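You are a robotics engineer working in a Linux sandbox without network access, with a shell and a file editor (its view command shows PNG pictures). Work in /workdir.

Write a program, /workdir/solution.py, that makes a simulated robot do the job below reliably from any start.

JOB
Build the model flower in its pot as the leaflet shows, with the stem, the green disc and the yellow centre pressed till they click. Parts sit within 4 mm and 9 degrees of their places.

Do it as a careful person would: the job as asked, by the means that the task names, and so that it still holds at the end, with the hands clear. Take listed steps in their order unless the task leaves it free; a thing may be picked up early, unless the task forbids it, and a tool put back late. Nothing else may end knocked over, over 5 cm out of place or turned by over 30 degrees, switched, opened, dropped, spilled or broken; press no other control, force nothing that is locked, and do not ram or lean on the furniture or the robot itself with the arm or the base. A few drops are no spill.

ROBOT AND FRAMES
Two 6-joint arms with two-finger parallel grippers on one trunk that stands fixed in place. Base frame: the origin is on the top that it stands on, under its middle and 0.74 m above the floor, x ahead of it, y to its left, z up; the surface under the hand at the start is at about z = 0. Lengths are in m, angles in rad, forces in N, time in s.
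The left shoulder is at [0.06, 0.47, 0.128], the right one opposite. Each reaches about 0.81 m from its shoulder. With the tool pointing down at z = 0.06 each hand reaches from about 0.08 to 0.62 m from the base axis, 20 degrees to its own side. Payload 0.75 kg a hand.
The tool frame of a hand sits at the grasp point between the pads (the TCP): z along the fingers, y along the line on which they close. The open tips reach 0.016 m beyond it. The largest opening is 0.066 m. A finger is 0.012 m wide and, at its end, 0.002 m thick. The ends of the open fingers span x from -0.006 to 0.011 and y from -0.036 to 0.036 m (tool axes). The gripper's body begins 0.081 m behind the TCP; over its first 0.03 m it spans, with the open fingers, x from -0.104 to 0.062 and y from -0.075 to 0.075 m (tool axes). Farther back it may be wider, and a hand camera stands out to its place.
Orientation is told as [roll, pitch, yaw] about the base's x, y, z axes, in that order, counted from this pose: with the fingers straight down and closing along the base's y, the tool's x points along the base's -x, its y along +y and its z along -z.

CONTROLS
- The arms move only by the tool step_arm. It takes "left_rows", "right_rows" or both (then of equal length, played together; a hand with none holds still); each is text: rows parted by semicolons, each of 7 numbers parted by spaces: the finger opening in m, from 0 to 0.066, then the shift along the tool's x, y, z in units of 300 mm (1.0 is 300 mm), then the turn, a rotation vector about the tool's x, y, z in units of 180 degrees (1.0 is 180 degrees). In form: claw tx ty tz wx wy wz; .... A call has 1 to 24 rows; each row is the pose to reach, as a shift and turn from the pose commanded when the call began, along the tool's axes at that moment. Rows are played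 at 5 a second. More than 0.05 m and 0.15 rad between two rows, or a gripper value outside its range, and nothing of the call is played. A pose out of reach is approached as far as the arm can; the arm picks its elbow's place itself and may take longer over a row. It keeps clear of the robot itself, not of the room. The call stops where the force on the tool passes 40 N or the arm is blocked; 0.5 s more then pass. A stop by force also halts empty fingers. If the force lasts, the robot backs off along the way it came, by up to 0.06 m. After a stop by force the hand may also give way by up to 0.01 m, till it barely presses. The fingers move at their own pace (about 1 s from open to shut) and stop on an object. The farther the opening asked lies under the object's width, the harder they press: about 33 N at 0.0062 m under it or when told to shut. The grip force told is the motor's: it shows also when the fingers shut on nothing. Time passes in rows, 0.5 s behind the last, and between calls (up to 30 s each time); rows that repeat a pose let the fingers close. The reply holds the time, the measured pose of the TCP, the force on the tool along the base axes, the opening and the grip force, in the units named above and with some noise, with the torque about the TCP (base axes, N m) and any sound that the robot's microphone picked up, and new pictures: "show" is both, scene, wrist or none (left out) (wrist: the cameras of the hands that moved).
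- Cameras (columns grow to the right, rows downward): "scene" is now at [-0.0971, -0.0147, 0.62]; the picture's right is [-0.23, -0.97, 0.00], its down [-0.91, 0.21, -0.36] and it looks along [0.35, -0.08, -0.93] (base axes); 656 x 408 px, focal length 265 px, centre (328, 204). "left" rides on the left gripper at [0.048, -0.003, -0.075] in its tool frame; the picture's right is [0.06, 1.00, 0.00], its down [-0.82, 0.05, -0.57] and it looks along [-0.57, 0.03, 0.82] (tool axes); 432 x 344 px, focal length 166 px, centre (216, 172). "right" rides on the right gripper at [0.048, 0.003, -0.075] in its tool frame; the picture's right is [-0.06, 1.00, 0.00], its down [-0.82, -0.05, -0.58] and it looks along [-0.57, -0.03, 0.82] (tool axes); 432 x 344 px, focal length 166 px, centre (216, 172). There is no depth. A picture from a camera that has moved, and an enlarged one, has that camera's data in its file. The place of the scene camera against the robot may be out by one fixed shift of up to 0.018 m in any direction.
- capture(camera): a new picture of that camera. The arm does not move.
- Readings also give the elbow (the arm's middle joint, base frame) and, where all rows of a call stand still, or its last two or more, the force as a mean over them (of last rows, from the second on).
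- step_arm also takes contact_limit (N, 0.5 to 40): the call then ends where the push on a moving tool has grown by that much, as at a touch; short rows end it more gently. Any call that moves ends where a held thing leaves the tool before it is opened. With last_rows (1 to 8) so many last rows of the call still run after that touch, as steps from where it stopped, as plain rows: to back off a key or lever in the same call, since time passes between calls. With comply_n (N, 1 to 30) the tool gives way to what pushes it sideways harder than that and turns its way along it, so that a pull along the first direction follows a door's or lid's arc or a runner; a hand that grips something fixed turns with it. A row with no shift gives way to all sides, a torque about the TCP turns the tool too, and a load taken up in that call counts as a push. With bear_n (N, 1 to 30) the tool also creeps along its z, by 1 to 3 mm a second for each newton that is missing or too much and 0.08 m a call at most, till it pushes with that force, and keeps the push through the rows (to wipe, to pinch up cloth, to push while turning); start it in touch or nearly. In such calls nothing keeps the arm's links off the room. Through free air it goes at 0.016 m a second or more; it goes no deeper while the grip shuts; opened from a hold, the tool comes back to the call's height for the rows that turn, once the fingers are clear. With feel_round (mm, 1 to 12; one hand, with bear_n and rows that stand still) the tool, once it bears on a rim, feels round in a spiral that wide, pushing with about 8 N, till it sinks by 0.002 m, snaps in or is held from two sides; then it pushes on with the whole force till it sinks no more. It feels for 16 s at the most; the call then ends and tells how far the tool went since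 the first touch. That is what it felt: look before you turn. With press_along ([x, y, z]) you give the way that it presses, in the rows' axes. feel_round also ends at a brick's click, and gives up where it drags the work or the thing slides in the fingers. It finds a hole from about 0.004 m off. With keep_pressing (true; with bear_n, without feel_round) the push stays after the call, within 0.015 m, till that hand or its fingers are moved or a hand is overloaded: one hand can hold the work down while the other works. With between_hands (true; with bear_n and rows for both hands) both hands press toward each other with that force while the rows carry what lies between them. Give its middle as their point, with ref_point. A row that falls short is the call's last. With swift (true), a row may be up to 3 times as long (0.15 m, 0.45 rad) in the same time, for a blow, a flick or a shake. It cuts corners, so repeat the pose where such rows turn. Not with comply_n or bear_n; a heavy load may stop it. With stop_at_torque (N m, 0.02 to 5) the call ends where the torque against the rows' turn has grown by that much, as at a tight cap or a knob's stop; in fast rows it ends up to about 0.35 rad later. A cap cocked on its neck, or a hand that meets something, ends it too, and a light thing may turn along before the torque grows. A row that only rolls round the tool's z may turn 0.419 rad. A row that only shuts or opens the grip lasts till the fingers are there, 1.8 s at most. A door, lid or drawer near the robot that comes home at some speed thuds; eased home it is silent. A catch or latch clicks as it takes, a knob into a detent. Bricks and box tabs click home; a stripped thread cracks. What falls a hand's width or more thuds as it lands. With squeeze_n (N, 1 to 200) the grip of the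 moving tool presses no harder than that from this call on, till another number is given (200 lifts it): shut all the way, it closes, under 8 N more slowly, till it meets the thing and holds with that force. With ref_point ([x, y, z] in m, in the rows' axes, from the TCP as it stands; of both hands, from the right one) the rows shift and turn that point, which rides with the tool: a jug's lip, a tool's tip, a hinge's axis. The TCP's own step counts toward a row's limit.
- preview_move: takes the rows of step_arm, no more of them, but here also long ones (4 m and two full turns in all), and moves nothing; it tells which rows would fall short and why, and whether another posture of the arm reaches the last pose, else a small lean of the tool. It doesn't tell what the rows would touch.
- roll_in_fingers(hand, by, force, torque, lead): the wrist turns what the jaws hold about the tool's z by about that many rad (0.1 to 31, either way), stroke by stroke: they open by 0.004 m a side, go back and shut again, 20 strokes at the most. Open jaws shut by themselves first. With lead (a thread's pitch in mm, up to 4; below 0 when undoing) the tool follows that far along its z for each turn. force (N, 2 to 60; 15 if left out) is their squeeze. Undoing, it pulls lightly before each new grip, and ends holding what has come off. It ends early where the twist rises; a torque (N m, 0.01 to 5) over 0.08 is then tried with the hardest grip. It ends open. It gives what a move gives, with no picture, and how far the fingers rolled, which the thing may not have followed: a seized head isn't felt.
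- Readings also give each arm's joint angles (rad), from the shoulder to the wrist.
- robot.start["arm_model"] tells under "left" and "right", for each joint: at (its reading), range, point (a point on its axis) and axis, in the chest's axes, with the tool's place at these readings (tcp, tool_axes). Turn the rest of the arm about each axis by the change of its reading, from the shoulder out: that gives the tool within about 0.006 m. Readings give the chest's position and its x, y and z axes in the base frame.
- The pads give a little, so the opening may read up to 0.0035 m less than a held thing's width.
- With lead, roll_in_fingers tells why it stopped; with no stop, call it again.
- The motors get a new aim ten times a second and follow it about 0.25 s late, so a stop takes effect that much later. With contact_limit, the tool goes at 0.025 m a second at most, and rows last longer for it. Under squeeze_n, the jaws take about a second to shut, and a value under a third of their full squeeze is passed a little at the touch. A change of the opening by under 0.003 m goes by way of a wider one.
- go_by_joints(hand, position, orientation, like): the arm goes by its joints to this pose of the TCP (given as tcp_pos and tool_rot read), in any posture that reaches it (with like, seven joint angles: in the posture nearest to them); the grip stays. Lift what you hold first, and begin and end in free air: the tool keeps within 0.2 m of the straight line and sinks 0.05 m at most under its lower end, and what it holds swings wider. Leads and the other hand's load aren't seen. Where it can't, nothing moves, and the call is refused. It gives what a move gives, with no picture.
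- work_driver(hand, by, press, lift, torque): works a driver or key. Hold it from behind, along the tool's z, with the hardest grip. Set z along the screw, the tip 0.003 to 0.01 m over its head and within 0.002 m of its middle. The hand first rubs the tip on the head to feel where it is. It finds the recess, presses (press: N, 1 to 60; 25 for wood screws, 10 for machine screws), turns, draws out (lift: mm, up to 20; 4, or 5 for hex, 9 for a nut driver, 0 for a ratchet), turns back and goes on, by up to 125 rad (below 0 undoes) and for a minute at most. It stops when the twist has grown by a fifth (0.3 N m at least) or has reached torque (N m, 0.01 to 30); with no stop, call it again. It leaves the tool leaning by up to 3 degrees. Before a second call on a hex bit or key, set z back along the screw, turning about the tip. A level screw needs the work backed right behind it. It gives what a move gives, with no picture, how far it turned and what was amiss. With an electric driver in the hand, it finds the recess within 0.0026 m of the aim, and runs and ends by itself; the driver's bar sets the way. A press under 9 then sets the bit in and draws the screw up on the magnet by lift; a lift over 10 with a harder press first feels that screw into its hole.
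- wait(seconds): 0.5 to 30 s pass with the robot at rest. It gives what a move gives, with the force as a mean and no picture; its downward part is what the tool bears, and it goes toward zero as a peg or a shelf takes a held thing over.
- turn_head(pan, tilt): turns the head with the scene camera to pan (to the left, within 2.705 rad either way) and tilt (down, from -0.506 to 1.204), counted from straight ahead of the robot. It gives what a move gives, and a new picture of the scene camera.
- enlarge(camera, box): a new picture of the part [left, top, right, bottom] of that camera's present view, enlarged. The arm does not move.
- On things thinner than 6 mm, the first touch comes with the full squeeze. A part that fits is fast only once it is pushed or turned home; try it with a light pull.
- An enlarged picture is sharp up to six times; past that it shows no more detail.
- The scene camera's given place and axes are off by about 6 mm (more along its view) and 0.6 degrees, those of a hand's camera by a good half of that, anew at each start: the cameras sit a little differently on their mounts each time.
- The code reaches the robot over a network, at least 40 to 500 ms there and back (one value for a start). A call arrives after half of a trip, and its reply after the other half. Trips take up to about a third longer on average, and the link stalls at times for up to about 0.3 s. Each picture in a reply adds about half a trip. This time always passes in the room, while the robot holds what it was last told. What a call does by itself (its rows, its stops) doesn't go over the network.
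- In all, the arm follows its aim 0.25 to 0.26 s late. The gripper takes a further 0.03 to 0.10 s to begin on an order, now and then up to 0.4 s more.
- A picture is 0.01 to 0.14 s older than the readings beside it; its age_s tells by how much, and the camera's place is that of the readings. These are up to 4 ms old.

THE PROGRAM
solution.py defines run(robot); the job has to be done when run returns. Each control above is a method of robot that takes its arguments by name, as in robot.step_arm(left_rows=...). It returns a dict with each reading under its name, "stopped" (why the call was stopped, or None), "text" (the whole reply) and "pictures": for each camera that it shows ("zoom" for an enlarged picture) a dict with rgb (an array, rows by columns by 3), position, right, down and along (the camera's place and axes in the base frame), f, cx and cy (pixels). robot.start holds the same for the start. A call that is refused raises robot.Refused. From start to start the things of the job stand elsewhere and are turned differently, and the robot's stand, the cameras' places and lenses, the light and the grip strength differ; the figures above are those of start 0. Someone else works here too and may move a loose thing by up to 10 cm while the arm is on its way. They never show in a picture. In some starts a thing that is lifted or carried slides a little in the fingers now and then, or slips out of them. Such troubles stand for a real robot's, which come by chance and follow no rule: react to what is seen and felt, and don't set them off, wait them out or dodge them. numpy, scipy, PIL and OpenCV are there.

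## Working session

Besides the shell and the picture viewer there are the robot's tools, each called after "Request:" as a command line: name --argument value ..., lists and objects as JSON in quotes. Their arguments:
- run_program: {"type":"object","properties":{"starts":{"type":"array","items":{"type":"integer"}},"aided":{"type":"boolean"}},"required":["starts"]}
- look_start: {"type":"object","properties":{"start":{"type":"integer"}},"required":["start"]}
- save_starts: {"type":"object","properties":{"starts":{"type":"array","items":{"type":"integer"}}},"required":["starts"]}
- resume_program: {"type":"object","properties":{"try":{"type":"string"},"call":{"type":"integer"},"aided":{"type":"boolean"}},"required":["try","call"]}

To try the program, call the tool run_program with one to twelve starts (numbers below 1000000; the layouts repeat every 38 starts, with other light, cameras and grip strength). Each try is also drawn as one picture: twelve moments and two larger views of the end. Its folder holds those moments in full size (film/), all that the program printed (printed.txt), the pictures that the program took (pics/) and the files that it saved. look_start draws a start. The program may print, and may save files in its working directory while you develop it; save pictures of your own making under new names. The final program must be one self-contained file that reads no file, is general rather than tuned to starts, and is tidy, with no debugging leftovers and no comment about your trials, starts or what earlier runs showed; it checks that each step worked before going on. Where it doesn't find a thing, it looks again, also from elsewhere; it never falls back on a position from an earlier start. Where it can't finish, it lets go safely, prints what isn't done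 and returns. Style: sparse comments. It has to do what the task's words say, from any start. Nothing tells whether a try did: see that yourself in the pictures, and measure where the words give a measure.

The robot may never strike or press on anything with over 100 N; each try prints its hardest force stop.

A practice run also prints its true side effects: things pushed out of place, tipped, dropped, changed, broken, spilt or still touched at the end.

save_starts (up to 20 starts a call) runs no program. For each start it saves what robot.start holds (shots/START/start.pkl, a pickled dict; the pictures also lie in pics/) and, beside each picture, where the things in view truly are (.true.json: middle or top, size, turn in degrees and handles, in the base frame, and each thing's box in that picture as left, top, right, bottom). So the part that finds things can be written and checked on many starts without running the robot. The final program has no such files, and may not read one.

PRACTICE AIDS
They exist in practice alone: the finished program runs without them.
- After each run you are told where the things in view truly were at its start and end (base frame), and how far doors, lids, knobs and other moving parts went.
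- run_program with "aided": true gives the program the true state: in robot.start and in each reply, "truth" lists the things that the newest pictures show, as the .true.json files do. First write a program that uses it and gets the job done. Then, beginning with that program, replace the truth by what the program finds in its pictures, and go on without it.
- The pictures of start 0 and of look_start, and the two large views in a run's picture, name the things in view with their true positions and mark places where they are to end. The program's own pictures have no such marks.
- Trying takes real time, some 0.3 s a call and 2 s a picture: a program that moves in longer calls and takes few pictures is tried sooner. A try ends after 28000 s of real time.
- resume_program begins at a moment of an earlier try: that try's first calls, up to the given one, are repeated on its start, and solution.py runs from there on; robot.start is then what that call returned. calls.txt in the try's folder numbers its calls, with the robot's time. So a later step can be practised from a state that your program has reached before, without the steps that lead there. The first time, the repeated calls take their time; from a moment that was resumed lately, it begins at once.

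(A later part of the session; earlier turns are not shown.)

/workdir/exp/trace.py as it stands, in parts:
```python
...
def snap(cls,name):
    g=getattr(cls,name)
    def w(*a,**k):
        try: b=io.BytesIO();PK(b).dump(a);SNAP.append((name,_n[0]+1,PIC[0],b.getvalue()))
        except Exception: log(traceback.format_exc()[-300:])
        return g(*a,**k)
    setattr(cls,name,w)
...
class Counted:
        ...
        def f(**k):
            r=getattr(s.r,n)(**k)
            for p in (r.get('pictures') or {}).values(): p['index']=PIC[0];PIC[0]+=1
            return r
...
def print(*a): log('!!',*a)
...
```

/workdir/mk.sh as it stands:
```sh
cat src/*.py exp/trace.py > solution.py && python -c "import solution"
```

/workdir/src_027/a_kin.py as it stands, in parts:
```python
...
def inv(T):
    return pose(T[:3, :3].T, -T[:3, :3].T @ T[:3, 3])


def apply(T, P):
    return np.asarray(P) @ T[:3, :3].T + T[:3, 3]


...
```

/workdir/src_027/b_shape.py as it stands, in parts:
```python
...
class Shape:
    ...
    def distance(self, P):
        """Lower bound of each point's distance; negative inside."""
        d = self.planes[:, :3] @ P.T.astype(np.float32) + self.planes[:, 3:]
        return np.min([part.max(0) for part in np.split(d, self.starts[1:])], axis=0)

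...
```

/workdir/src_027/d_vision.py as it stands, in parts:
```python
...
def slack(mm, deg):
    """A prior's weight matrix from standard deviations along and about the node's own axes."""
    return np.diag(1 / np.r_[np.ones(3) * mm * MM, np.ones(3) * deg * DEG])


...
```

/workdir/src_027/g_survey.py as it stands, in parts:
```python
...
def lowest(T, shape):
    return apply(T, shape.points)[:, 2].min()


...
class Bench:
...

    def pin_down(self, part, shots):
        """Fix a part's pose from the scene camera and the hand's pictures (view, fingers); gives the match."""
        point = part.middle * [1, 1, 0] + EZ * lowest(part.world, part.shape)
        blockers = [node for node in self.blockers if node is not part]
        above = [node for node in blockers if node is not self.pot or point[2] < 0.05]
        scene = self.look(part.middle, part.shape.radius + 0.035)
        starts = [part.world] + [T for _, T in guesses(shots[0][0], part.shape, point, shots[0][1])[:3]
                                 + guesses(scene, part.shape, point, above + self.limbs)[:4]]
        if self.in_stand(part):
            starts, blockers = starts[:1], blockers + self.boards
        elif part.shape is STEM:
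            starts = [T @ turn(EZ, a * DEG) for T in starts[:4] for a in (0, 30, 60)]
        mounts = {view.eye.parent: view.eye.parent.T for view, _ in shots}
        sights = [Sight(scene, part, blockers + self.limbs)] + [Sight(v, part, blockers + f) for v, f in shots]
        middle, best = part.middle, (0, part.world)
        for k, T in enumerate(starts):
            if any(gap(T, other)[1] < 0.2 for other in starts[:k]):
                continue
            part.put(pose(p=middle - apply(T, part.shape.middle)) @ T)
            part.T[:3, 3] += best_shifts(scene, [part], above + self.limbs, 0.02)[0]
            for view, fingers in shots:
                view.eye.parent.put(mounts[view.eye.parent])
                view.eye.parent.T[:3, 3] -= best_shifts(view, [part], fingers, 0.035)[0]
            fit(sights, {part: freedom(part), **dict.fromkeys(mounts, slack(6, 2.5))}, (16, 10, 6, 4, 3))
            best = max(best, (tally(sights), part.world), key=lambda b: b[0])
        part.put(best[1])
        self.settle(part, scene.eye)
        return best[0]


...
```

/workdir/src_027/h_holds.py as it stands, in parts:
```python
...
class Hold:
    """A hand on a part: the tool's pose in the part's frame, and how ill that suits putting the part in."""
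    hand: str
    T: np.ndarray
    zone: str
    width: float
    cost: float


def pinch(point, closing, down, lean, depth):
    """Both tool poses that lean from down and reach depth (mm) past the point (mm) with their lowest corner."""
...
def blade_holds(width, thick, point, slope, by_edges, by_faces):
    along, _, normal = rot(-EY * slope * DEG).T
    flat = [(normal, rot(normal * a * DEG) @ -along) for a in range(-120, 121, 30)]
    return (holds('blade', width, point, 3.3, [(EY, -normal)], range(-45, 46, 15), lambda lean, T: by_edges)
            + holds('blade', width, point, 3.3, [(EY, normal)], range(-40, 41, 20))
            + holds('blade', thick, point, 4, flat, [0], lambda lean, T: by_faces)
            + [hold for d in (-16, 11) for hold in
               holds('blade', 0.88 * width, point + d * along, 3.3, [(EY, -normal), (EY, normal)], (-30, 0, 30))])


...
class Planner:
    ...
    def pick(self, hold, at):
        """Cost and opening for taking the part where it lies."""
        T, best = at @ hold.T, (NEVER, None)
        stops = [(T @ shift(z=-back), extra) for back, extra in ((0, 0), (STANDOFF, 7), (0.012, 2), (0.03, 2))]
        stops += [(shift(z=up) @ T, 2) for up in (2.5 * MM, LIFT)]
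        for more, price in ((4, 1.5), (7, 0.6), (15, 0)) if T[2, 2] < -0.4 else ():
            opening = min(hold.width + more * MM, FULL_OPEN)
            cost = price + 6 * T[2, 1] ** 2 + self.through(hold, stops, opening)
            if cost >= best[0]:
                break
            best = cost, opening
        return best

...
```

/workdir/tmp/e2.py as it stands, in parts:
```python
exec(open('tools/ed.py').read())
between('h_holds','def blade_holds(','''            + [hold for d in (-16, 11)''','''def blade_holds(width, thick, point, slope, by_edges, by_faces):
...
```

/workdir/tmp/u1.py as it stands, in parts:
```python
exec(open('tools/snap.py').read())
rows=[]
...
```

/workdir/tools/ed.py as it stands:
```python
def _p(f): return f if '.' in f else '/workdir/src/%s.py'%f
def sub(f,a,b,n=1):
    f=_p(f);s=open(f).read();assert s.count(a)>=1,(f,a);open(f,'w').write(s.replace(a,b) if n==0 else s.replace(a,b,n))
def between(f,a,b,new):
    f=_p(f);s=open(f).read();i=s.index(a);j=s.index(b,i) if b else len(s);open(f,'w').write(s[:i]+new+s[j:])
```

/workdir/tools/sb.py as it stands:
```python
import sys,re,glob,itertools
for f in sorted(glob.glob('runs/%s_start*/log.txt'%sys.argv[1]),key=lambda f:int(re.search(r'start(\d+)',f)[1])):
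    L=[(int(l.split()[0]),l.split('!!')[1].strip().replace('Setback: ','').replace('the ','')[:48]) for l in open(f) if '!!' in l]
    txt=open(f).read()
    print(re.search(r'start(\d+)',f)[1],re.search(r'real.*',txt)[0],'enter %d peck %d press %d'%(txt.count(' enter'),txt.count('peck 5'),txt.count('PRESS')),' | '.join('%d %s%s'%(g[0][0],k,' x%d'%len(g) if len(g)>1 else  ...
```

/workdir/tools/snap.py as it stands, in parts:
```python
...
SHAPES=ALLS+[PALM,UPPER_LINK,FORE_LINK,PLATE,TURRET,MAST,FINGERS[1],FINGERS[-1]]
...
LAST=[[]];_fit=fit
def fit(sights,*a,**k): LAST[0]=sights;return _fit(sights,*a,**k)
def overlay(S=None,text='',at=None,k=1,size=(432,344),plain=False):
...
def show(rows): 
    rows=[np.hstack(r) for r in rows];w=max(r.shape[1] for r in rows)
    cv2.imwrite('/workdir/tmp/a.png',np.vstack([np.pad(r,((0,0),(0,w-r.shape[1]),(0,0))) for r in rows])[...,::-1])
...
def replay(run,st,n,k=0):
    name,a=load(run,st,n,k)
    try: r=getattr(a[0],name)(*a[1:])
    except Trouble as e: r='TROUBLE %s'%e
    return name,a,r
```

```bash
cd /workdir && cat > tmp/u2.py <<'EOF'
exec(open('tools/snap.py').read())
rows=[]
for st,n in ((13,124),(13,126),(3,140),(3,143),(3,149),(3,129),(3,154),(12,47)):
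    name,a,r=replay('027',st,n)
    if name=='pin_down':
        b,part,shots=a;S=LAST[0];fit(S,{v.eye.parent:slack(20,4) for v,_ in shots},(30,16,10,6,4,3));rows+=overlay(S,'%d:%d'%(st,n),part.middle,1.3,(324,260));continue
    j,arm,part=a[:3];b=j.bench;out=[]
    rows+=overlay(None,'%d:%d'%(st,n),None,.75,(324,260))
    for nm,x in zip(('palm','f1','f2'),arm.body):
        d=[(x.shape.distance(apply(inv(x.world)@t.world,t.shape.dots)).min(),SHAPES.index(t.shape)) for t in b.things if t is not part]
        m=min(d,key=lambda d:d[0]);out.append('%s %.0f(%d) z%.0f'%(nm,m[0]*1e3,m[1],lowest(x.world,x.shape)*1e3))
    print(n,' | '.join(out),arm.q.round(2))
show([rows[i:i+4] for i in range(0,len(rows),4)])
EOF
rm -f tmp/a.png; python3 tmp/u2.py
```

```text
126 palm 37(8) z54 | f1 16(2) z30 | f2 16(2) z26 [-0.09 -0.09  2.51 -0.78  0.92 -1.23]
143 palm 23(2) z41 | f1 2(2) z7 | f2 7(2) z16 [-0.46  0.54  1.65 -0.59  1.35  1.06]
149 palm 21(2) z38 | f1 7(2) z16 | f2 1(2) z7 [-0.45  0.54  1.66 -0.6   1.36 -2.07]
129 palm 37(14) z91 | f1 45(14) z7 | f2 52(14) z7 [ 1.54  0.76  1.09 -0.04  1.12  0.34]
154 palm 32(2) z65 | f1 1(2) z7 | f2 1(2) z6 [-0.94  0.34  1.9   0.59  0.96 -1.85]
47 palm 19(5) z114 | f1 21(3) z30 | f2 21(3) z30 [ 0.74  0.39  1.67  0.19  1.11 -1.78]
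```

View /workdir/tmp/a.png

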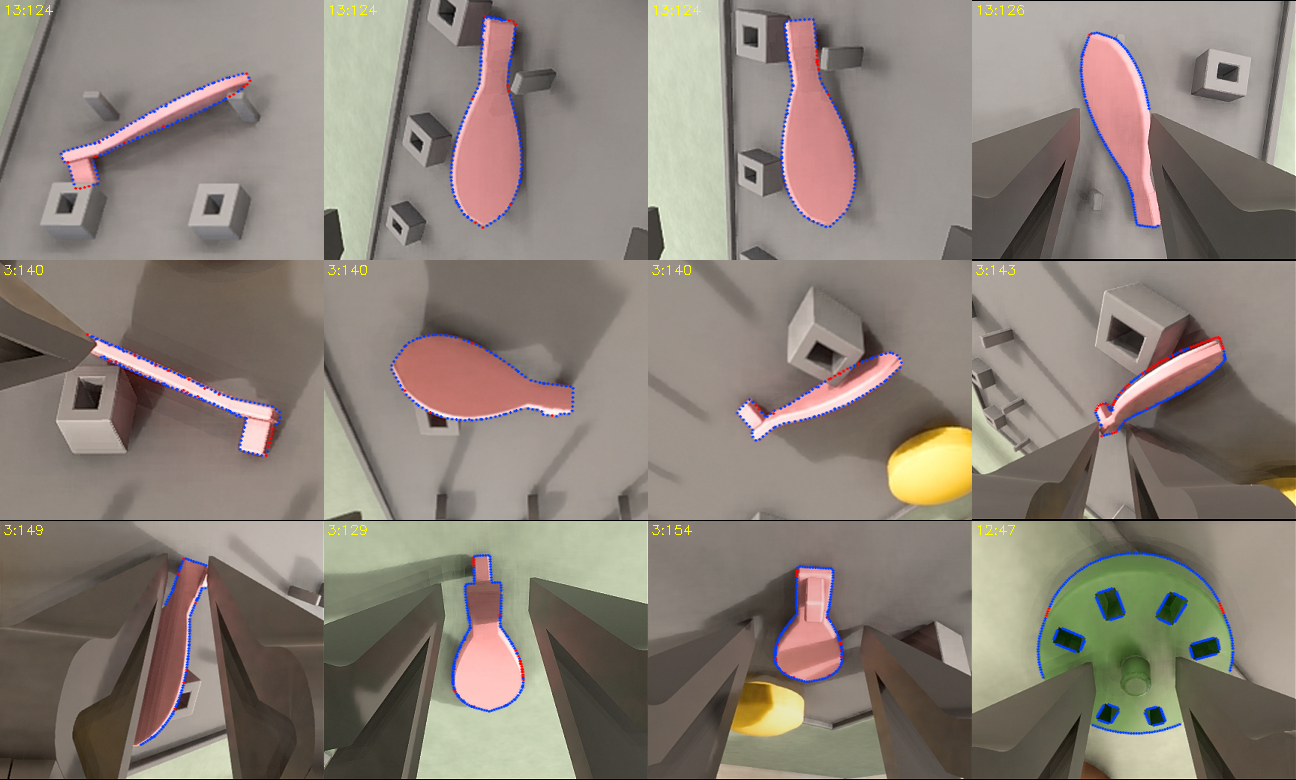

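```bash
cd /workdir && cat > tmp/e3.py <<'EOF'
exec(open('tools/ed.py').read())
f='h_holds'
sub(f,'''    cost: float

''','''    cost: float
    shaky: bool = False

''')
sub(f,'''            + [hold for d in (-16, 11) for hold in''','''            + [dataclasses.replace(hold, shaky=True) for d in (-16, 11) for hold in''')
sub(f,"cost = price + 6 * T[2, 1] ** 2","cost = price + 2.5 * hold.shaky + 6 * T[2, 1] ** 2")
EOF
python3 tmp/e3.py && sh mk.sh
```

```text
(no output)
```

Request:
run_program --starts '[45,53,54,56,57,60,61,62,63,64]' --aided true

```text
start 45: the program ran to its end; ended at 986 s after 758 calls; force stops 0; side effects: none; picture: runs/028_start45/film.png
truly, at the start (base frame, m): weighted flower pot middle [0.288, -0.042, 0.033], turned -107.0 degrees; model petal middle [0.361, 0.26, 0.009], turned -25.0 degrees; model petal middle [0.226, 0.263, 0.009], turned -4.0 degrees; model petal middle [0.282, 0.139, 0.009], turned 12.0 degrees; model petal middle [0.201, 0.069, 0.009], turned 7.0 degrees; model petal middle [0.411, -0.116, 0.003], turned 155.0 degrees; model petal middle [0.129, -0.19, 0.003], turned 34.0 degrees; model petal middle [0.362, -0.287, 0.009], turned 45.0 degrees; model petal middle [0.295, -0.378, 0.009], turned -39.0 degrees; model leaf middle [0.337, 0.368, 0.005], turned -177.0 degrees; model leaf middle [0.446, -0.505, 0.005], turned -69.0 degrees; model stem middle [0.35, 0.106, 0.075], turned -90.0 degrees; slotted blossom disc middle [0.422, -0.195, 0.025], turned -99.0 degrees; yellow flower centre middle [0.405, 0.174, 0.017], turned 64.0 degrees; stem parts board middle [0.29, 0.167, 0.012], turned -90.0 degrees; model flower leaflet middle [0.591, -0.032, 0.133], turned -94.0 degrees
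truly, at the end (base frame, m): weighted flower pot middle [0.288, -0.042, 0.033], turned -107.0 degrees; model petal middle [0.312, -0.088, 0.2], turned -62.0 degrees; model petal middle [0.273, -0.091, 0.2], turned -107.0 degrees; model petal middle [0.264, 0.004, 0.2], turned 118.0 degrees; model petal middle [0.304, 0.007, 0.2], turned 73.0 degrees; model petal middle [0.242, -0.066, 0.2], turned -152.0 degrees; model petal middle [0.334, -0.018, 0.2], turned 28.0 degrees; model petal middle [0.239, -0.027, 0.2], turned 163.0 degrees; model petal middle [0.338, -0.057, 0.2], turned -17.0 degrees; model leaf middle [0.307, 0.018, 0.091], turned 73.0 degrees; model leaf middle [0.27, -0.102, 0.091], turned -107.0 degrees; model stem middle [0.288, -0.042, 0.117], turned -106.0 degrees; slotted blossom disc middle [0.288, -0.042, 0.19], turned -107.0 degrees; yellow flower centre middle [0.288, -0.042, 0.211], turned -10.0 degrees; blossom parts board middle [0.33, -0.295, 0.012], turned -90.0 degrees; stem parts board middle [0.29, 0.167, 0.012], turned -90.0 degrees
  984 !! The flower is built.

start 53: the program ran to its end; ended at 1239 s after 905 calls; force stops 0; side effects: none; picture: runs/028_start53/film.png
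truly, at the start (base frame, m): weighted flower pot middle [0.297, -0.075, 0.033], turned 176.0 degrees; model petal middle [0.065, 0.115, 0.003], turned 37.0 degrees; model petal middle [0.507, 0.271, 0.003], turned -64.0 degrees; model petal middle [0.34, 0.251, 0.016], turned -74.0 degrees; model petal middle [0.443, -0.008, 0.003], turned 123.0 degrees; model petal middle [0.391, -0.319, 0.009], turned -165.0 degrees; model petal middle [0.302, -0.244, 0.009], turned -38.0 degrees; model petal middle [0.296, -0.319, 0.009], turned -18.0 degrees; model petal middle [0.392, -0.405, 0.011], turned -176.0 degrees; model leaf middle [0.288, 0.06, 0.008], turned -90.0 degrees; model leaf middle [0.322, -0.453, 0.005], turned -14.0 degrees; model stem middle [0.39, 0.115, 0.075], turned -90.0 degrees; slotted blossom disc middle [0.423, -0.214, 0.025], turned -5.0 degrees; yellow flower centre middle [0.413, -0.096, 0.011], turned 52.0 degrees; stem parts board middle [0.33, 0.175, 0.012], turned -90.0 degrees; blossom parts board middle [0.33, -0.295, 0.012], turned -90.0 degrees
truly, at the end (base frame, m): weighted flower pot middle [0.297, -0.075, 0.033], turned 176.0 degrees; model petal middle [0.264, -0.036, 0.2], turned 131.0 degrees; model petal middle [0.331, -0.114, 0.2], turned -49.0 degrees; model petal middle [0.349, -0.079, 0.2], turned -4.0 degrees; model petal middle [0.246, -0.072, 0.2], turned 176.0 degrees; model petal middle [0.301, -0.024, 0.2], turned 86.0 degrees; model petal middle [0.336, -0.041, 0.2], turned 41.0 degrees; model petal middle [0.294, -0.127, 0.2], turned -94.0 degrees; model petal middle [0.258, -0.108, 0.2], turned -139.0 degrees; model leaf middle [0.235, -0.07, 0.091], turned 176.0 degrees; model leaf middle [0.36, -0.08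, 0.091], turned -4.0 degrees; model stem middle [0.297, -0.075, 0.117], turned -93.0 degrees; slotted blossom disc middle [0.297, -0.075, 0.19], turned -4.0 degrees; yellow flower centre middle [0.297, -0.075, 0.211], turned 50.0 degrees; blossom parts board middle [0.33, -0.295, 0.012], turned -90.0 degrees; stem parts board middle [0.33, 0.175, 0.012], turned -90.0 degrees
 1238 !! The flower is built.

start 54: the program ran to its end; ended at 1181 s after 766 calls; force stops 0; side effects: none; picture: runs/028_start54/film.png
truly, at the start (base frame, m): weighted flower pot middle [0.325, -0.106, 0.033], turned -96.0 degrees; model petal middle [0.233, 0.279, 0.01], turned 41.0 degrees; model petal middle [0.199, -0.011, 0.003], turned 165.0 degrees; model petal middle [0.445, 0.099, 0.011], turned -70.0 degrees; model petal middle [0.391, 0.187, 0.009], turned -87.0 degrees; model petal middle [0.376, -0.315, 0.009], turned -179.0 degrees; model petal middle [0.121, -0.341, 0.003], turned -25.0 degrees; model petal middle [0.296, -0.489, 0.003], turned -148.0 degrees; model petal middle [0.457, -0.198, 0.008], turned 118.0 degrees; model leaf middle [0.223, 0.393, 0.005], turned 119.0 degrees; model leaf middle [0.271, -0.353, 0.017], turned 135.0 degrees; model stem middle [0.39, 0.115, 0.075], turned -90.0 degrees; slotted blossom disc middle [0.443, -0.015, 0.019], turned -140.0 degrees; yellow flower centre middle [0.391, 0.367, 0.011], turned -61.0 degrees; stem parts board middle [0.33, 0.175, 0.012], turned -90.0 degrees; blossom parts board middle [0.33, -0.295, 0.012], turned -90.0 degrees
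truly, at the end (base frame, m): weighted flower pot middle [0.325, -0.106, 0.033], turned -96.0 degrees; model petal middle [0.293, -0.065, 0.2], turned 128.0 degrees; model petal middle [0.331, -0.055, 0.2], turned 83.0 degrees; model petal middle [0.318, -0.157, 0.2], turned -97.0 degrees; model petal middle [0.356, -0.147, 0.2], turned -52.0 degrees; model petal middle [0.273, -0.1, 0.2], turned 173.0 degrees; model petal middle [0.366, -0.075, 0.2], turned 38.0 degrees; model petal middle [0.376, -0.113, 0.2], turned -7.0 degrees; model petal middle [0.284, -0.137, 0.2], turned -142.0 degrees; model leaf middle [0.331, -0.044, 0.091], turned 84.0 degrees; model leaf middle [0.318, -0.168, 0.091], turned -96.0 degrees; model stem middle [0.325, -0.106, 0.117], turned -6.0 degrees; slotted blossom disc middle [0.325, -0.106, 0.19], turned -97.0 degrees; yellow flower centre middle [0.325, -0.106, 0.211], turned 22.0 degrees; blossom parts board middle [0.33, -0.295, 0.012], turned -90.0 degrees; stem parts board middle [0.33, 0.175, 0.012], turned -90.0 degrees
 1179 !! The flower is built.

start 56: the program ran to its end; ended at 1126 s after 801 calls; force stops 0; side effects: none; picture: runs/028_start56/film.png
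truly, at the start (base frame, m): weighted flower pot middle [0.357, -0.084, 0.033], turned -120.0 degrees; model petal middle [0.13, 0.022, 0.003], turned 155.0 degrees; model petal middle [0.118, 0.343, 0.003], turned -155.0 degrees; model petal middle [0.39, 0.047, 0.008], turned 54.0 degrees; model petal middle [0.353, 0.237, 0.009], turned -168.0 degrees; model petal middle [0.123, -0.168, 0.008], turned -23.0 degrees; model petal middle [0.374, -0.358, 0.011], turned -1.0 degrees; model petal middle [0.116, -0.326, 0.007], turned -177.0 degrees; model petal middle [0.315, -0.446, 0.003], turned -170.0 degrees; model leaf middle [0.21, 0.027, 0.009], turned 128.0 degrees; model leaf middle [0.333, -0.242, 0.011], turned -179.0 degrees; model stem middle [0.34, 0.115, 0.075], turned -90.0 degrees; slotted blossom disc middle [0.208, -0.457, 0.019], turned 16.0 degrees; yellow flower centre middle [0.232, 0.125, 0.017], turned -33.0 degrees; blossom parts board middle [0.28, -0.295, 0.012], turned -90.0 degrees; stem parts board middle [0.28, 0.175, 0.012], turned -90.0 degrees
truly, at the end (base frame, m): weighted flower pot middle [0.356, -0.084, 0.033], turned -120.0 degrees; model petal middle [0.406, -0.07, 0.2], turned 16.0 degrees; model petal middle [0.311, -0.059, 0.2], turned 151.0 degrees; model petal middle [0.307, -0.098, 0.2], turned -164.0 degrees; model petal middle [0.37, -0.133, 0.2], turned -74.0 degrees; model petal middle [0.331, -0.129, 0.2], turned -119.0 degrees; model petal middle [0.381, -0.039, 0.2], turned 61.0 degrees; model petal middle [0.402, -0.109, 0.2], turned -29.0 degrees; model petal middle [0.343, -0.034, 0.2], turned 106.0 degrees; model leaf middle [0.387, -0.029, 0.091], turned 60.0 degrees; model leaf middle [0.325,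 -0.138, 0.091], turned -120.0 degrees; model stem middle [0.356, -0.084, 0.117], turned 152.0 degrees; slotted blossom disc middle [0.356, -0.084, 0.19], turned -119.0 degrees; yellow flower centre middle [0.356, -0.084, 0.211], turned -34.0 degrees; blossom parts board middle [0.28, -0.295, 0.012], turned -90.0 degrees; stem parts board middle [0.281, 0.173, 0.012], turned -90.0 degrees
 1125 !! The flower is built.

start 57: the program ran to its end; ended at 1132 s after 849 calls; force stops 0; side effects: none; picture: runs/028_start57/film.png
truly, at the start (base frame, m): weighted flower pot middle [0.246, -0.037, 0.033], turned 69.0 degrees; model petal middle [0.372, 0.116, 0.003], turned 19.0 degrees; model petal middle [0.051, 0.246, 0.003], turned -82.0 degrees; model petal middle [0.142, 0.187, 0.012], turned 46.0 degrees; model petal middle [0.291, 0.118, 0.006], turned -53.0 degrees; model petal middle [0.489, -0.232, 0.003], turned 163.0 degrees; model petal middle [0.376, -0.147, 0.01], turned 89.0 degrees; model petal middle [0.349, -0.024, 0.003], turned 69.0 degrees; model petal middle [0.287, -0.459, 0.003], turned -60.0 degrees; model leaf middle [0.279, 0.367, 0.008], turned 160.0 degrees; model leaf middle [0.125, -0.321, 0.005], turned -93.0 degrees; model stem middle [0.332, 0.187, 0.075], turned -83.0 degrees; slotted blossom disc middle [0.213, -0.324, 0.026], turned 79.0 degrees; yellow flower centre middle [0.405, 0.276, 0.013], turned -85.0 degrees; blossom parts board middle [0.286, -0.236, 0.012], turned -90.0 degrees; stem parts board middle [0.266, 0.24, 0.012], turned -83.0 degrees
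truly, at the end (base frame, m): weighted flower pot middle [0.246, -0.037, 0.033], turned 68.0 degrees; model petal middle [0.265, -0.085, 0.2], turned -68.0 degrees; model petal middle [0.199, -0.016, 0.2], turned 157.0 degrees; model petal middle [0.227, 0.011, 0.2], turned 112.0 degrees; model petal middle [0.293, -0.057, 0.2], turned -23.0 degrees; model petal middle [0.226, -0.084, 0.2], turned -113.0 degrees; model petal middle [0.294, -0.017, 0.2], turned 22.0 degrees; model petal middle [0.198, -0.056, 0.2], turned -158.0 degrees; model petal middle [0.267, 0.011, 0.2], turned 67.0 degrees; model leaf middle [0.223, -0.095, 0.091], turned -112.0 degrees; model leaf middle [0.27, 0.021, 0.091], turned 68.0 degrees; model stem middle [0.246, -0.037, 0.117], turned 66.0 degrees; slotted blossom disc middle [0.246, -0.037, 0.19], turned 67.0 degrees; yellow flower centre middle [0.246, -0.037, 0.211], turned -174.0 degrees; stem parts board middle [0.265, 0.245, 0.012], turned -83.0 degrees; blossom parts board middle [0.286, -0.236, 0.012], turned -90.0 degrees
 1130 !! The flower is built.

start 60: the program ran to its end; ended at 984 s after 752 calls; force stops 0; side effects: none; picture: runs/028_start60/film.png
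truly, at the start (base frame, m): weighted flower pot middle [0.253, -0.027, 0.033], turned -159.0 degrees; model petal middle [0.137, 0.218, 0.006], turned 140.0 degrees; model petal middle [0.135, 0.308, 0.006], turned -156.0 degrees; model petal middle [0.388, 0.052, 0.003], turned -151.0 degrees; model petal middle [0.195, 0.102, 0.006], turned -117.0 degrees; model petal middle [0.158, -0.191, 0.008], turned 1.0 degrees; model petal middle [0.299, -0.266, 0.009], turned -160.0 degrees; model petal middle [0.159, -0.274, 0.007], turned 118.0 degrees; model petal middle [0.187, -0.372, 0.003], turned -1.0 degrees; model leaf middle [0.323, 0.343, 0.008], turned 149.0 degrees; model leaf middle [0.111, -0.257, 0.014], turned 101.0 degrees; model stem middle [0.338, 0.158, 0.075], turned -92.0 degrees; slotted blossom disc middle [0.378, -0.338, 0.025], turned -5.0 degrees; yellow flower centre middle [0.281, 0.22, 0.017], turned 133.0 degrees; model flower leaflet middle [0.542, 0.029, 0.133], turned -89.0 degrees; blossom parts board middle [0.29, -0.24, 0.012], turned -88.0 degrees
truly, at the end (base frame, m): weighted flower pot middle [0.253, -0.027, 0.033], turned -159.0 degrees; model petal middle [0.233, -0.074, 0.2], turned -113.0 degrees; model petal middle [0.3, -0.047, 0.2], turned -23.0 degrees; model petal middle [0.233, 0.021, 0.2], turned 112.0 degrees; model petal middle [0.272, -0.075, 0.2], turned -68.0 degrees; model petal middle [0.273, 0.02, 0.2], turned 67.0 degrees; model petal middle [0.3, -0.007, 0.2], turned 22.0 degrees; model petal middle [0.205, -0.047, 0.2], turned -158.0 degrees; model petal middle [0.205, -0.007, 0.2], turned 157.0 degrees; model leaf middle [0.194, -0.049, 0.091], turned -159.0 degrees; model leaf middle [0.311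, -0.005, 0.091], turned 21.0 degrees; model stem middle [0.253, -0.027, 0.117], turned 109.0 degrees; slotted blossom disc middle [0.253, -0.027, 0.19], turned 22.0 degrees; yellow flower centre middle [0.253, -0.027, 0.211], turned -25.0 degrees; blossom parts board middle [0.294, -0.239, 0.012], turned -88.0 degrees; stem parts board middle [0.28, 0.22, 0.012], turned -92.0 degrees
  983 !! The flower is built.

start 61: the program ran to its end; ended at 1384 s after 749 calls; force stops 0; side effects: none; picture: runs/028_start61/film.png
truly, at the start (base frame, m): weighted flower pot middle [0.314, 0.017, 0.033], turned -47.0 degrees; model petal middle [0.281, 0.396, 0.006], turned 95.0 degrees; model petal middle [0.539, 0.408, 0.003], turned 78.0 degrees; model petal middle [0.181, 0.374, 0.003], turned -81.0 degrees; model petal middle [0.251, 0.161, 0.011], turned 178.0 degrees; model petal middle [0.444, 0.052, 0.003], turned 88.0 degrees; model petal middle [0.208, -0.091, 0.006], turned -149.0 degrees; model petal middle [0.079, -0.093, 0.003], turned 75.0 degrees; model petal middle [0.183, -0.333, 0.003], turned 89.0 degrees; model leaf middle [0.072, 0.259, 0.005], turned -150.0 degrees; model leaf middle [0.411, -0.254, 0.012], turned 72.0 degrees; model stem middle [0.41, 0.206, 0.075], turned -90.0 degrees; slotted blossom disc middle [0.419, -0.137, 0.025], turned -91.0 degrees; yellow flower centre middle [0.428, 0.294, 0.017], turned 138.0 degrees; blossom parts board middle [0.342, -0.202, 0.012], turned -91.0 degrees; stem parts board middle [0.349, 0.266, 0.012], turned -90.0 degrees
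truly, at the end (base frame, m): weighted flower pot middle [0.315, 0.017, 0.033], turned -47.0 degrees; model petal middle [0.312, -0.034, 0.2], turned -93.0 degrees; model petal middle [0.366, 0.015, 0.2], turned -3.0 degrees; model petal middle [0.263, 0.02, 0.2], turned 177.0 degrees; model petal middle [0.317, 0.069, 0.2], turned 87.0 degrees; model petal middle [0.28, 0.055, 0.2], turned 132.0 degrees; model petal middle [0.349, -0.021, 0.2], turned -48.0 degrees; model petal middle [0.353, 0.052, 0.2], turned 42.0 degrees; model petal middle [0.277, -0.017, 0.2], turned -138.0 degrees; model leaf middle [0.272, 0.063, 0.091], turned 133.0 degrees; model leaf middle [0.357, -0.028, 0.091], turned -47.0 degrees; model stem middle [0.315, 0.017, 0.117], turned -50.0 degrees; slotted blossom disc middle [0.315, 0.017, 0.19], turned -138.0 degrees; yellow flower centre middle [0.315, 0.017, 0.211], turned 119.0 degrees; stem parts board middle [0.349, 0.266, 0.012], turned -90.0 degrees; blossom parts board middle [0.342, -0.202, 0.012], turned -91.0 degrees
 1380 !! The flower is built.

start 62: the program ran to its end; ended at 1102 s after 776 calls; force stops 0; side effects: none; picture: runs/028_start62/film.png
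truly, at the start (base frame, m): weighted flower pot middle [0.342, 0.071, 0.033], turned -41.0 degrees; model petal middle [0.147, 0.287, 0.003], turned 87.0 degrees; model petal middle [0.235, 0.07, 0.003], turned -108.0 degrees; model petal middle [0.383, 0.281, 0.009], turned -147.0 degrees; model petal middle [0.283, 0.225, 0.009], turned -36.0 degrees; model petal middle [0.266, -0.145, 0.009], turned 152.0 degrees; model petal middle [0.291, -0.05, 0.003], turned -16.0 degrees; model petal middle [0.056, -0.244, 0.003], turned -6.0 degrees; model petal middle [0.349, -0.224, 0.009], turned 160.0 degrees; model leaf middle [0.446, 0.391, 0.006], turned -166.0 degrees; model leaf middle [0.092, 0.015, 0.005], turned 90.0 degrees; model stem middle [0.39, 0.215, 0.075], turned -90.0 degrees; slotted blossom disc middle [0.377, -0.134, 0.025], turned -172.0 degrees; yellow flower centre middle [0.339, 0.453, 0.011], turned 50.0 degrees; blossom parts board middle [0.33, -0.195, 0.012], turned -90.0 degrees; model flower leaflet middle [0.595, 0.037, 0.133], turned -94.0 degrees
truly, at the end (base frame, m): weighted flower pot middle [0.342, 0.071, 0.033], turned -41.0 degrees; model petal middle [0.394, 0.073, 0.2], turned 3.0 degrees; model petal middle [0.291, 0.068, 0.2], turned -177.0 degrees; model petal middle [0.304, 0.105, 0.2], turned 138.0 degrees; model petal middle [0.345, 0.019, 0.2], turned -87.0 degrees; model petal middle [0.377, 0.109, 0.2], turned 48.0 degrees; model petal middle [0.381, 0.037, 0.2], turned -42.0 degrees; model petal middle [0.308, 0.032, 0.2], turned -132.0 degrees; model petal middle [0.339, 0.122, 0.2], turned 93.0 degrees; model leaf middle [0.389, 0.029, 0.091], turned -41.0 degrees; model leaf middle [0.295, 0.112, 0.091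], turned 139.0 degrees; model stem middle [0.342, 0.071, 0.117], turned -40.0 degrees; slotted blossom disc middle [0.342, 0.071, 0.19], turned -132.0 degrees; yellow flower centre middle [0.342, 0.071, 0.211], turned 5.0 degrees; stem parts board middle [0.33, 0.275, 0.012], turned -90.0 degrees; blossom parts board middle [0.33, -0.195, 0.012], turned -90.0 degrees
 1100 !! The flower is built.

start 63: the program ran to its end; ended at 1340 s after 910 calls; force stops 0; side effects: none; picture: runs/028_start63/film.png
truly, at the start (base frame, m): weighted flower pot middle [0.308, -0.051, 0.033], turned 79.0 degrees; model petal middle [0.203, 0.334, 0.008], turned -71.0 degrees; model petal middle [0.201, -0.006, 0.003], turned 121.0 degrees; model petal middle [0.308, 0.261, 0.013], turned 178.0 degrees; model petal middle [0.082, 0.32, 0.003], turned 22.0 degrees; model petal middle [0.25, -0.441, 0.003], turned 18.0 degrees; model petal middle [0.206, -0.256, 0.009], turned 104.0 degrees; model petal middle [0.028, -0.176, 0.003], turned -48.0 degrees; model petal middle [0.416, -0.243, 0.007], turned -60.0 degrees; model leaf middle [0.195, 0.083, 0.008], turned -129.0 degrees; model leaf middle [0.331, -0.188, 0.011], turned 28.0 degrees; model stem middle [0.34, 0.165, 0.075], turned -90.0 degrees; slotted blossom disc middle [0.374, 0.059, 0.019], turned 92.0 degrees; yellow flower centre middle [0.394, 0.161, 0.017], turned 160.0 degrees; stem parts board middle [0.28, 0.225, 0.012], turned -90.0 degrees; model flower leaflet middle [0.549, 0.015, 0.133], turned -90.0 degrees
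truly, at the end (base frame, m): weighted flower pot middle [0.307, -0.051, 0.033], turned 80.0 degrees; model petal middle [0.256, -0.042, 0.2], turned 170.0 degrees; model petal middle [0.265, -0.081, 0.2], turned -146.0 degrees; model petal middle [0.358, -0.061, 0.2], turned -11.0 degrees; model petal middle [0.336, -0.094, 0.2], turned -55.0 degrees; model petal middle [0.349, -0.022, 0.2], turned 34.0 degrees; model petal middle [0.316, -0.001, 0.2], turned 79.0 degrees; model petal middle [0.278, -0.009, 0.2], turned 125.0 degrees; model petal middle [0.298, -0.102, 0.2], turned -101.0 degrees; model leaf middle [0.296, -0.113, 0.091], turned -100.0 degrees; model leaf middle [0.318, 0.01, 0.091], turned 80.0 degrees; model stem middle [0.307, -0.051, 0.117], turned 169.0 degrees; slotted blossom disc middle [0.307, -0.051, 0.19], turned 169.0 degrees; yellow flower centre middle [0.307, -0.051, 0.211], turned 89.0 degrees; blossom parts board middle [0.28, -0.245, 0.012], turned -90.0 degrees; stem parts board middle [0.281, 0.224, 0.012], turned -90.0 degrees
 1338 !! The flower is built.

start 64: the program ran to its end; ended at 1133 s after 827 calls; force stops 0; side effects: none; picture: runs/028_start64/film.png
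truly, at the start (base frame, m): weighted flower pot middle [0.292, 0.059, 0.033], turned 168.0 degrees; model petal middle [0.244, 0.334, 0.02], turned 1.0 degrees; model petal middle [0.567, 0.302, 0.003], turned -30.0 degrees; model petal middle [0.389, 0.269, 0.009], turned 72.0 degrees; model petal middle [0.262, 0.163, 0.018], turned 126.0 degrees; model petal middle [0.322, -0.167, 0.009], turned 108.0 degrees; model petal middle [0.271, -0.038, 0.003], turned 169.0 degrees; model petal middle [0.428, -0.371, 0.003], turned 112.0 degrees; model petal middle [0.256, -0.378, 0.003], turned -85.0 degrees; model leaf middle [0.278, 0.447, 0.005], turned 31.0 degrees; model leaf middle [0.382, -0.174, 0.019], turned 126.0 degrees; model stem middle [0.376, 0.199, 0.075], turned -89.0 degrees; slotted blossom disc middle [0.182, -0.377, 0.019], turned -174.0 degrees; yellow flower centre middle [0.172, 0.275, 0.013], turned -94.0 degrees; blossom parts board middle [0.33, -0.195, 0.012], turned -90.0 degrees; stem parts board middle [0.315, 0.258, 0.012], turned -89.0 degrees
truly, at the end (base frame, m): weighted flower pot middle [0.292, 0.059, 0.033], turned 168.0 degrees; model petal middle [0.342, 0.047, 0.2], turned -12.0 degrees; model petal middle [0.32, 0.015, 0.2], turned -57.0 degrees; model petal middle [0.264, 0.102, 0.2], turned 123.0 degrees; model petal middle [0.242, 0.07, 0.2], turned 168.0 degrees; model petal middle [0.302, 0.109, 0.2], turned 78.0 degrees; model petal middle [0.249, 0.03, 0.2], turned -147.0 degrees; model petal middle [0.282, 0.008, 0.2], turned -102.0 degrees; model petal middle [0.335, 0.087, 0.2], turned 33.0 degrees; model leaf middle [0.353, 0.045, 0.091], turned -12.0 degrees; model leaf middle [0.231, 0.073, 0.091],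 turned 168.0 degrees; model stem middle [0.292, 0.059, 0.117], turned -103.0 degrees; slotted blossom disc middle [0.292, 0.059, 0.19], turned 78.0 degrees; yellow flower centre middle [0.292, 0.059, 0.211], turned 12.0 degrees; stem parts board middle [0.315, 0.257, 0.012], turned -89.0 degrees; blossom parts board middle [0.33, -0.195, 0.012], turned -90.0 degrees
 1131 !! The flower is built.
```

```bash
cd /workdir && python3 tools/sb.py 028 | cut -c1-900
```

```text
45 real 902 cpu 100 enter 13 peck 13 press 0 768 petal is not where it was. | 984 The flower is built.
53 real 1196 cpu 165 enter 13 peck 14 press 0 1153 centre is not where it was. x2 | 1238 The flower is built.
54 real 1023 cpu 103 enter 13 peck 13 press 2 1179 The flower is built.
56 real 995 cpu 106 enter 13 peck 13 press 0 1125 The flower is built.
57 real 1040 cpu 117 enter 13 peck 13 press 1 1130 The flower is built.
60 real 922 cpu 102 enter 13 peck 13 press 0 983 The flower is built.
61 real 1162 cpu 103 enter 13 peck 14 press 1 1380 The flower is built.
62 real 1001 cpu 109 enter 13 peck 17 press 1 1025 centre is not where it was. | 1100 The flower is built.
63 real 1180 cpu 117 enter 13 peck 13 press 1 1056 left hand missed petal. | 1104 left arm stopped in row 3 (left hand): held thin | 1148 left arm stopped in row 4 (left hand): held thin | 1338 The flower is built.
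64 real 1053 cpu 110 enter 13 peck 15 press 1 1131 The flower is built.
```

```bash
cd /workdir && python3 tools/lg.py 028 53 1120 1215 | cut -c1-260; python3 tools/lg.py 028 62 995 1070 | cut -c1-260; python3 tools/lg.py 028 45 740 800 | cut -c1-260;  python3 tools/lg.py 028 63 1010 1240 | cut -c1-300; grep -h "aim" runs/028_start53/log.txt | awk '$1>1120' | cut -c1-110; grep -h "aim" runs/028_start62/log.txt | awk '$1>1000' | cut -c1-110
```

```text
pe2(0.4,-0.5,2.7) w#183(-0.2,-0.3,3.1) sits#184(0.7,0.1,1.0;0,7,0)T 
1135 #185 b12 l1 pot(299,-76;175) pin#186 centre(413,-96,0;0,-0,100).94 <pick r:rim/46:40- ins r:rim/46:40-> aim#187(1.1,0.8,-61.7).00 g60.7 !! the centre is not where it was. 
1157 #188 b12 l1 pot(299,-76;175) pin#189 centre(429,-99,4;8,19,153).23 !! the centre is not where it was. 
1176 #190 b12 l1 pot(299,-76;175) pin#191 centre(449,-10,-0;0,0,-121).96 <pick l:rim/46:40+ ins l:rim/46:40+> aim#195(-0.5,0.5,0).86 g44.5 <ins l:rim/46:40+> w#197(-0.2,2.0,29.7)?
pe5(-1.1,-0.7,1.8) w#151(-0.4,-0.5,1.7) pe2(0.6,0.4,1.1) w#152(-0.2,0.3,1.3) sits#153(0.6,0,1.2;-1,7,0)T 
1017 #154 b12 l1 pot(344,70;138) pin#155 centre(339,452,0;-1,0,1).33 !! the centre is not where it was. 
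1032 #156 b12 l1 pot(344,70;138) pin#157 centre(438,453,0;-0,0,-120).97 <pick l:rim/46:10- ins l:rim/46:10-> aim#160(-0.1,-0.3,0.8).97 g44.9 <ins l:rim/46:10->

747 #129 b10 l3 pot(289,-42;73) pin#130 petal(177,270,17;-0,19,-4).78 <pick l:r9:-40+ ins l:r9:-40+> aim#131(8.2,2.5,-56.4).38 g16.4 !! the petal is not where it was. 
771 #132 b10 l3 pot(289,-42;73) pin#133 petal(197,264,16;-1,20,-3).79 <pick l:r9:-30- ins l:r9:-30-> aim#137(0.2,0,-0.2).86 g8.5

1015 #150 b11 l2 pot(307,-52;79) pin#151 petal(338,259,11;-179,-9,177).81 <pick l:b23:-161- pass r:r9:-30+ ins r:r9:-30+> aim#155(0.4,-0.5,-0.6).87 g30.1 !! the left hand missed the petal. 
1065 #156 b11 l2 pot(307,-52;79) pin#157 petal(338,259,10;-180,-9,177).83 <pick l:b23:139- pass r:r9:-20+ ins r:r9:-20+> aim#161(1.6,1.0,-0.6).94 g24.3 stopped in row 3 (left hand): the held thing left the tool; the commanded pose is now t !! the left arm stopped in row 3 (left hand): the held thing
1114 #162 b11 l2 pot(307,-52;79) pin#163 petal(342,264,10;-178,-9,-173).85 <pick l:b23:139+ pass r:r9:-30+ ins r:r9:-30+> aim#167(-1.8,-1.2,-0.2).88 g25.2 stopped in row 4 (left hand): the held thing left the tool; the commanded pose is now t !! the left arm stopped in row 4 (left hand): the held th
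1155 #168 b11 l2 pot(307,-52;79) pin#169 petal(346,261,10;-179,-10,-172).86 <pick l:b26:-171+ pass r:r9:-20+ ins r:r9:-20+> aim#173(-1.2,0.5,-1.3).94 g25.9 <pass r:r9:-30- ins r:r9:-30-> aim#180(0.7,0.2,0.2).72 g9.0 <ins r:r9:-32->
 1153   #187 aim 0.00 [  1.1   0.8 -61.7] [-0.1  0.  -0.5] e[0 0 0][0 0 0]
 1189   #192 aim 0.97 [ -0.9   1.7 -59.5] [-0.6  0.3  0.4] e[0 1 1][0 0 0]
 1192   #193 aim 0.97 [ -0.7   0.7 -19.1] [ 0.1 -0.2  0. ] e[1 0 1][0 0 0]
 1194   #194 aim 0.85 [1.4 0.5 0.1] [-0.   0.2  0.1] e[1 1 0][0 0 0]
 1195   #195 aim 0.86 [-0.5  0.5  0. ] [-0.1 -0.2  0.2] e[1 0 0][0 0 0]
 1053   #158 aim 0.97 [  1.5   0.8 -60.4] [-0.4  0.4  0. ] e[-2  2  1][0 0 0]
 1056   #159 aim 0.98 [ -0.4   0.  -19.4] [-0.   0.3  0.2] e[-2  1  0][0 0 0]
 1058   #160 aim 0.97 [-0.1 -0.3  0.8] [ 0.   0.3 -0.2] e[-2  1  0][0 1 0]
```

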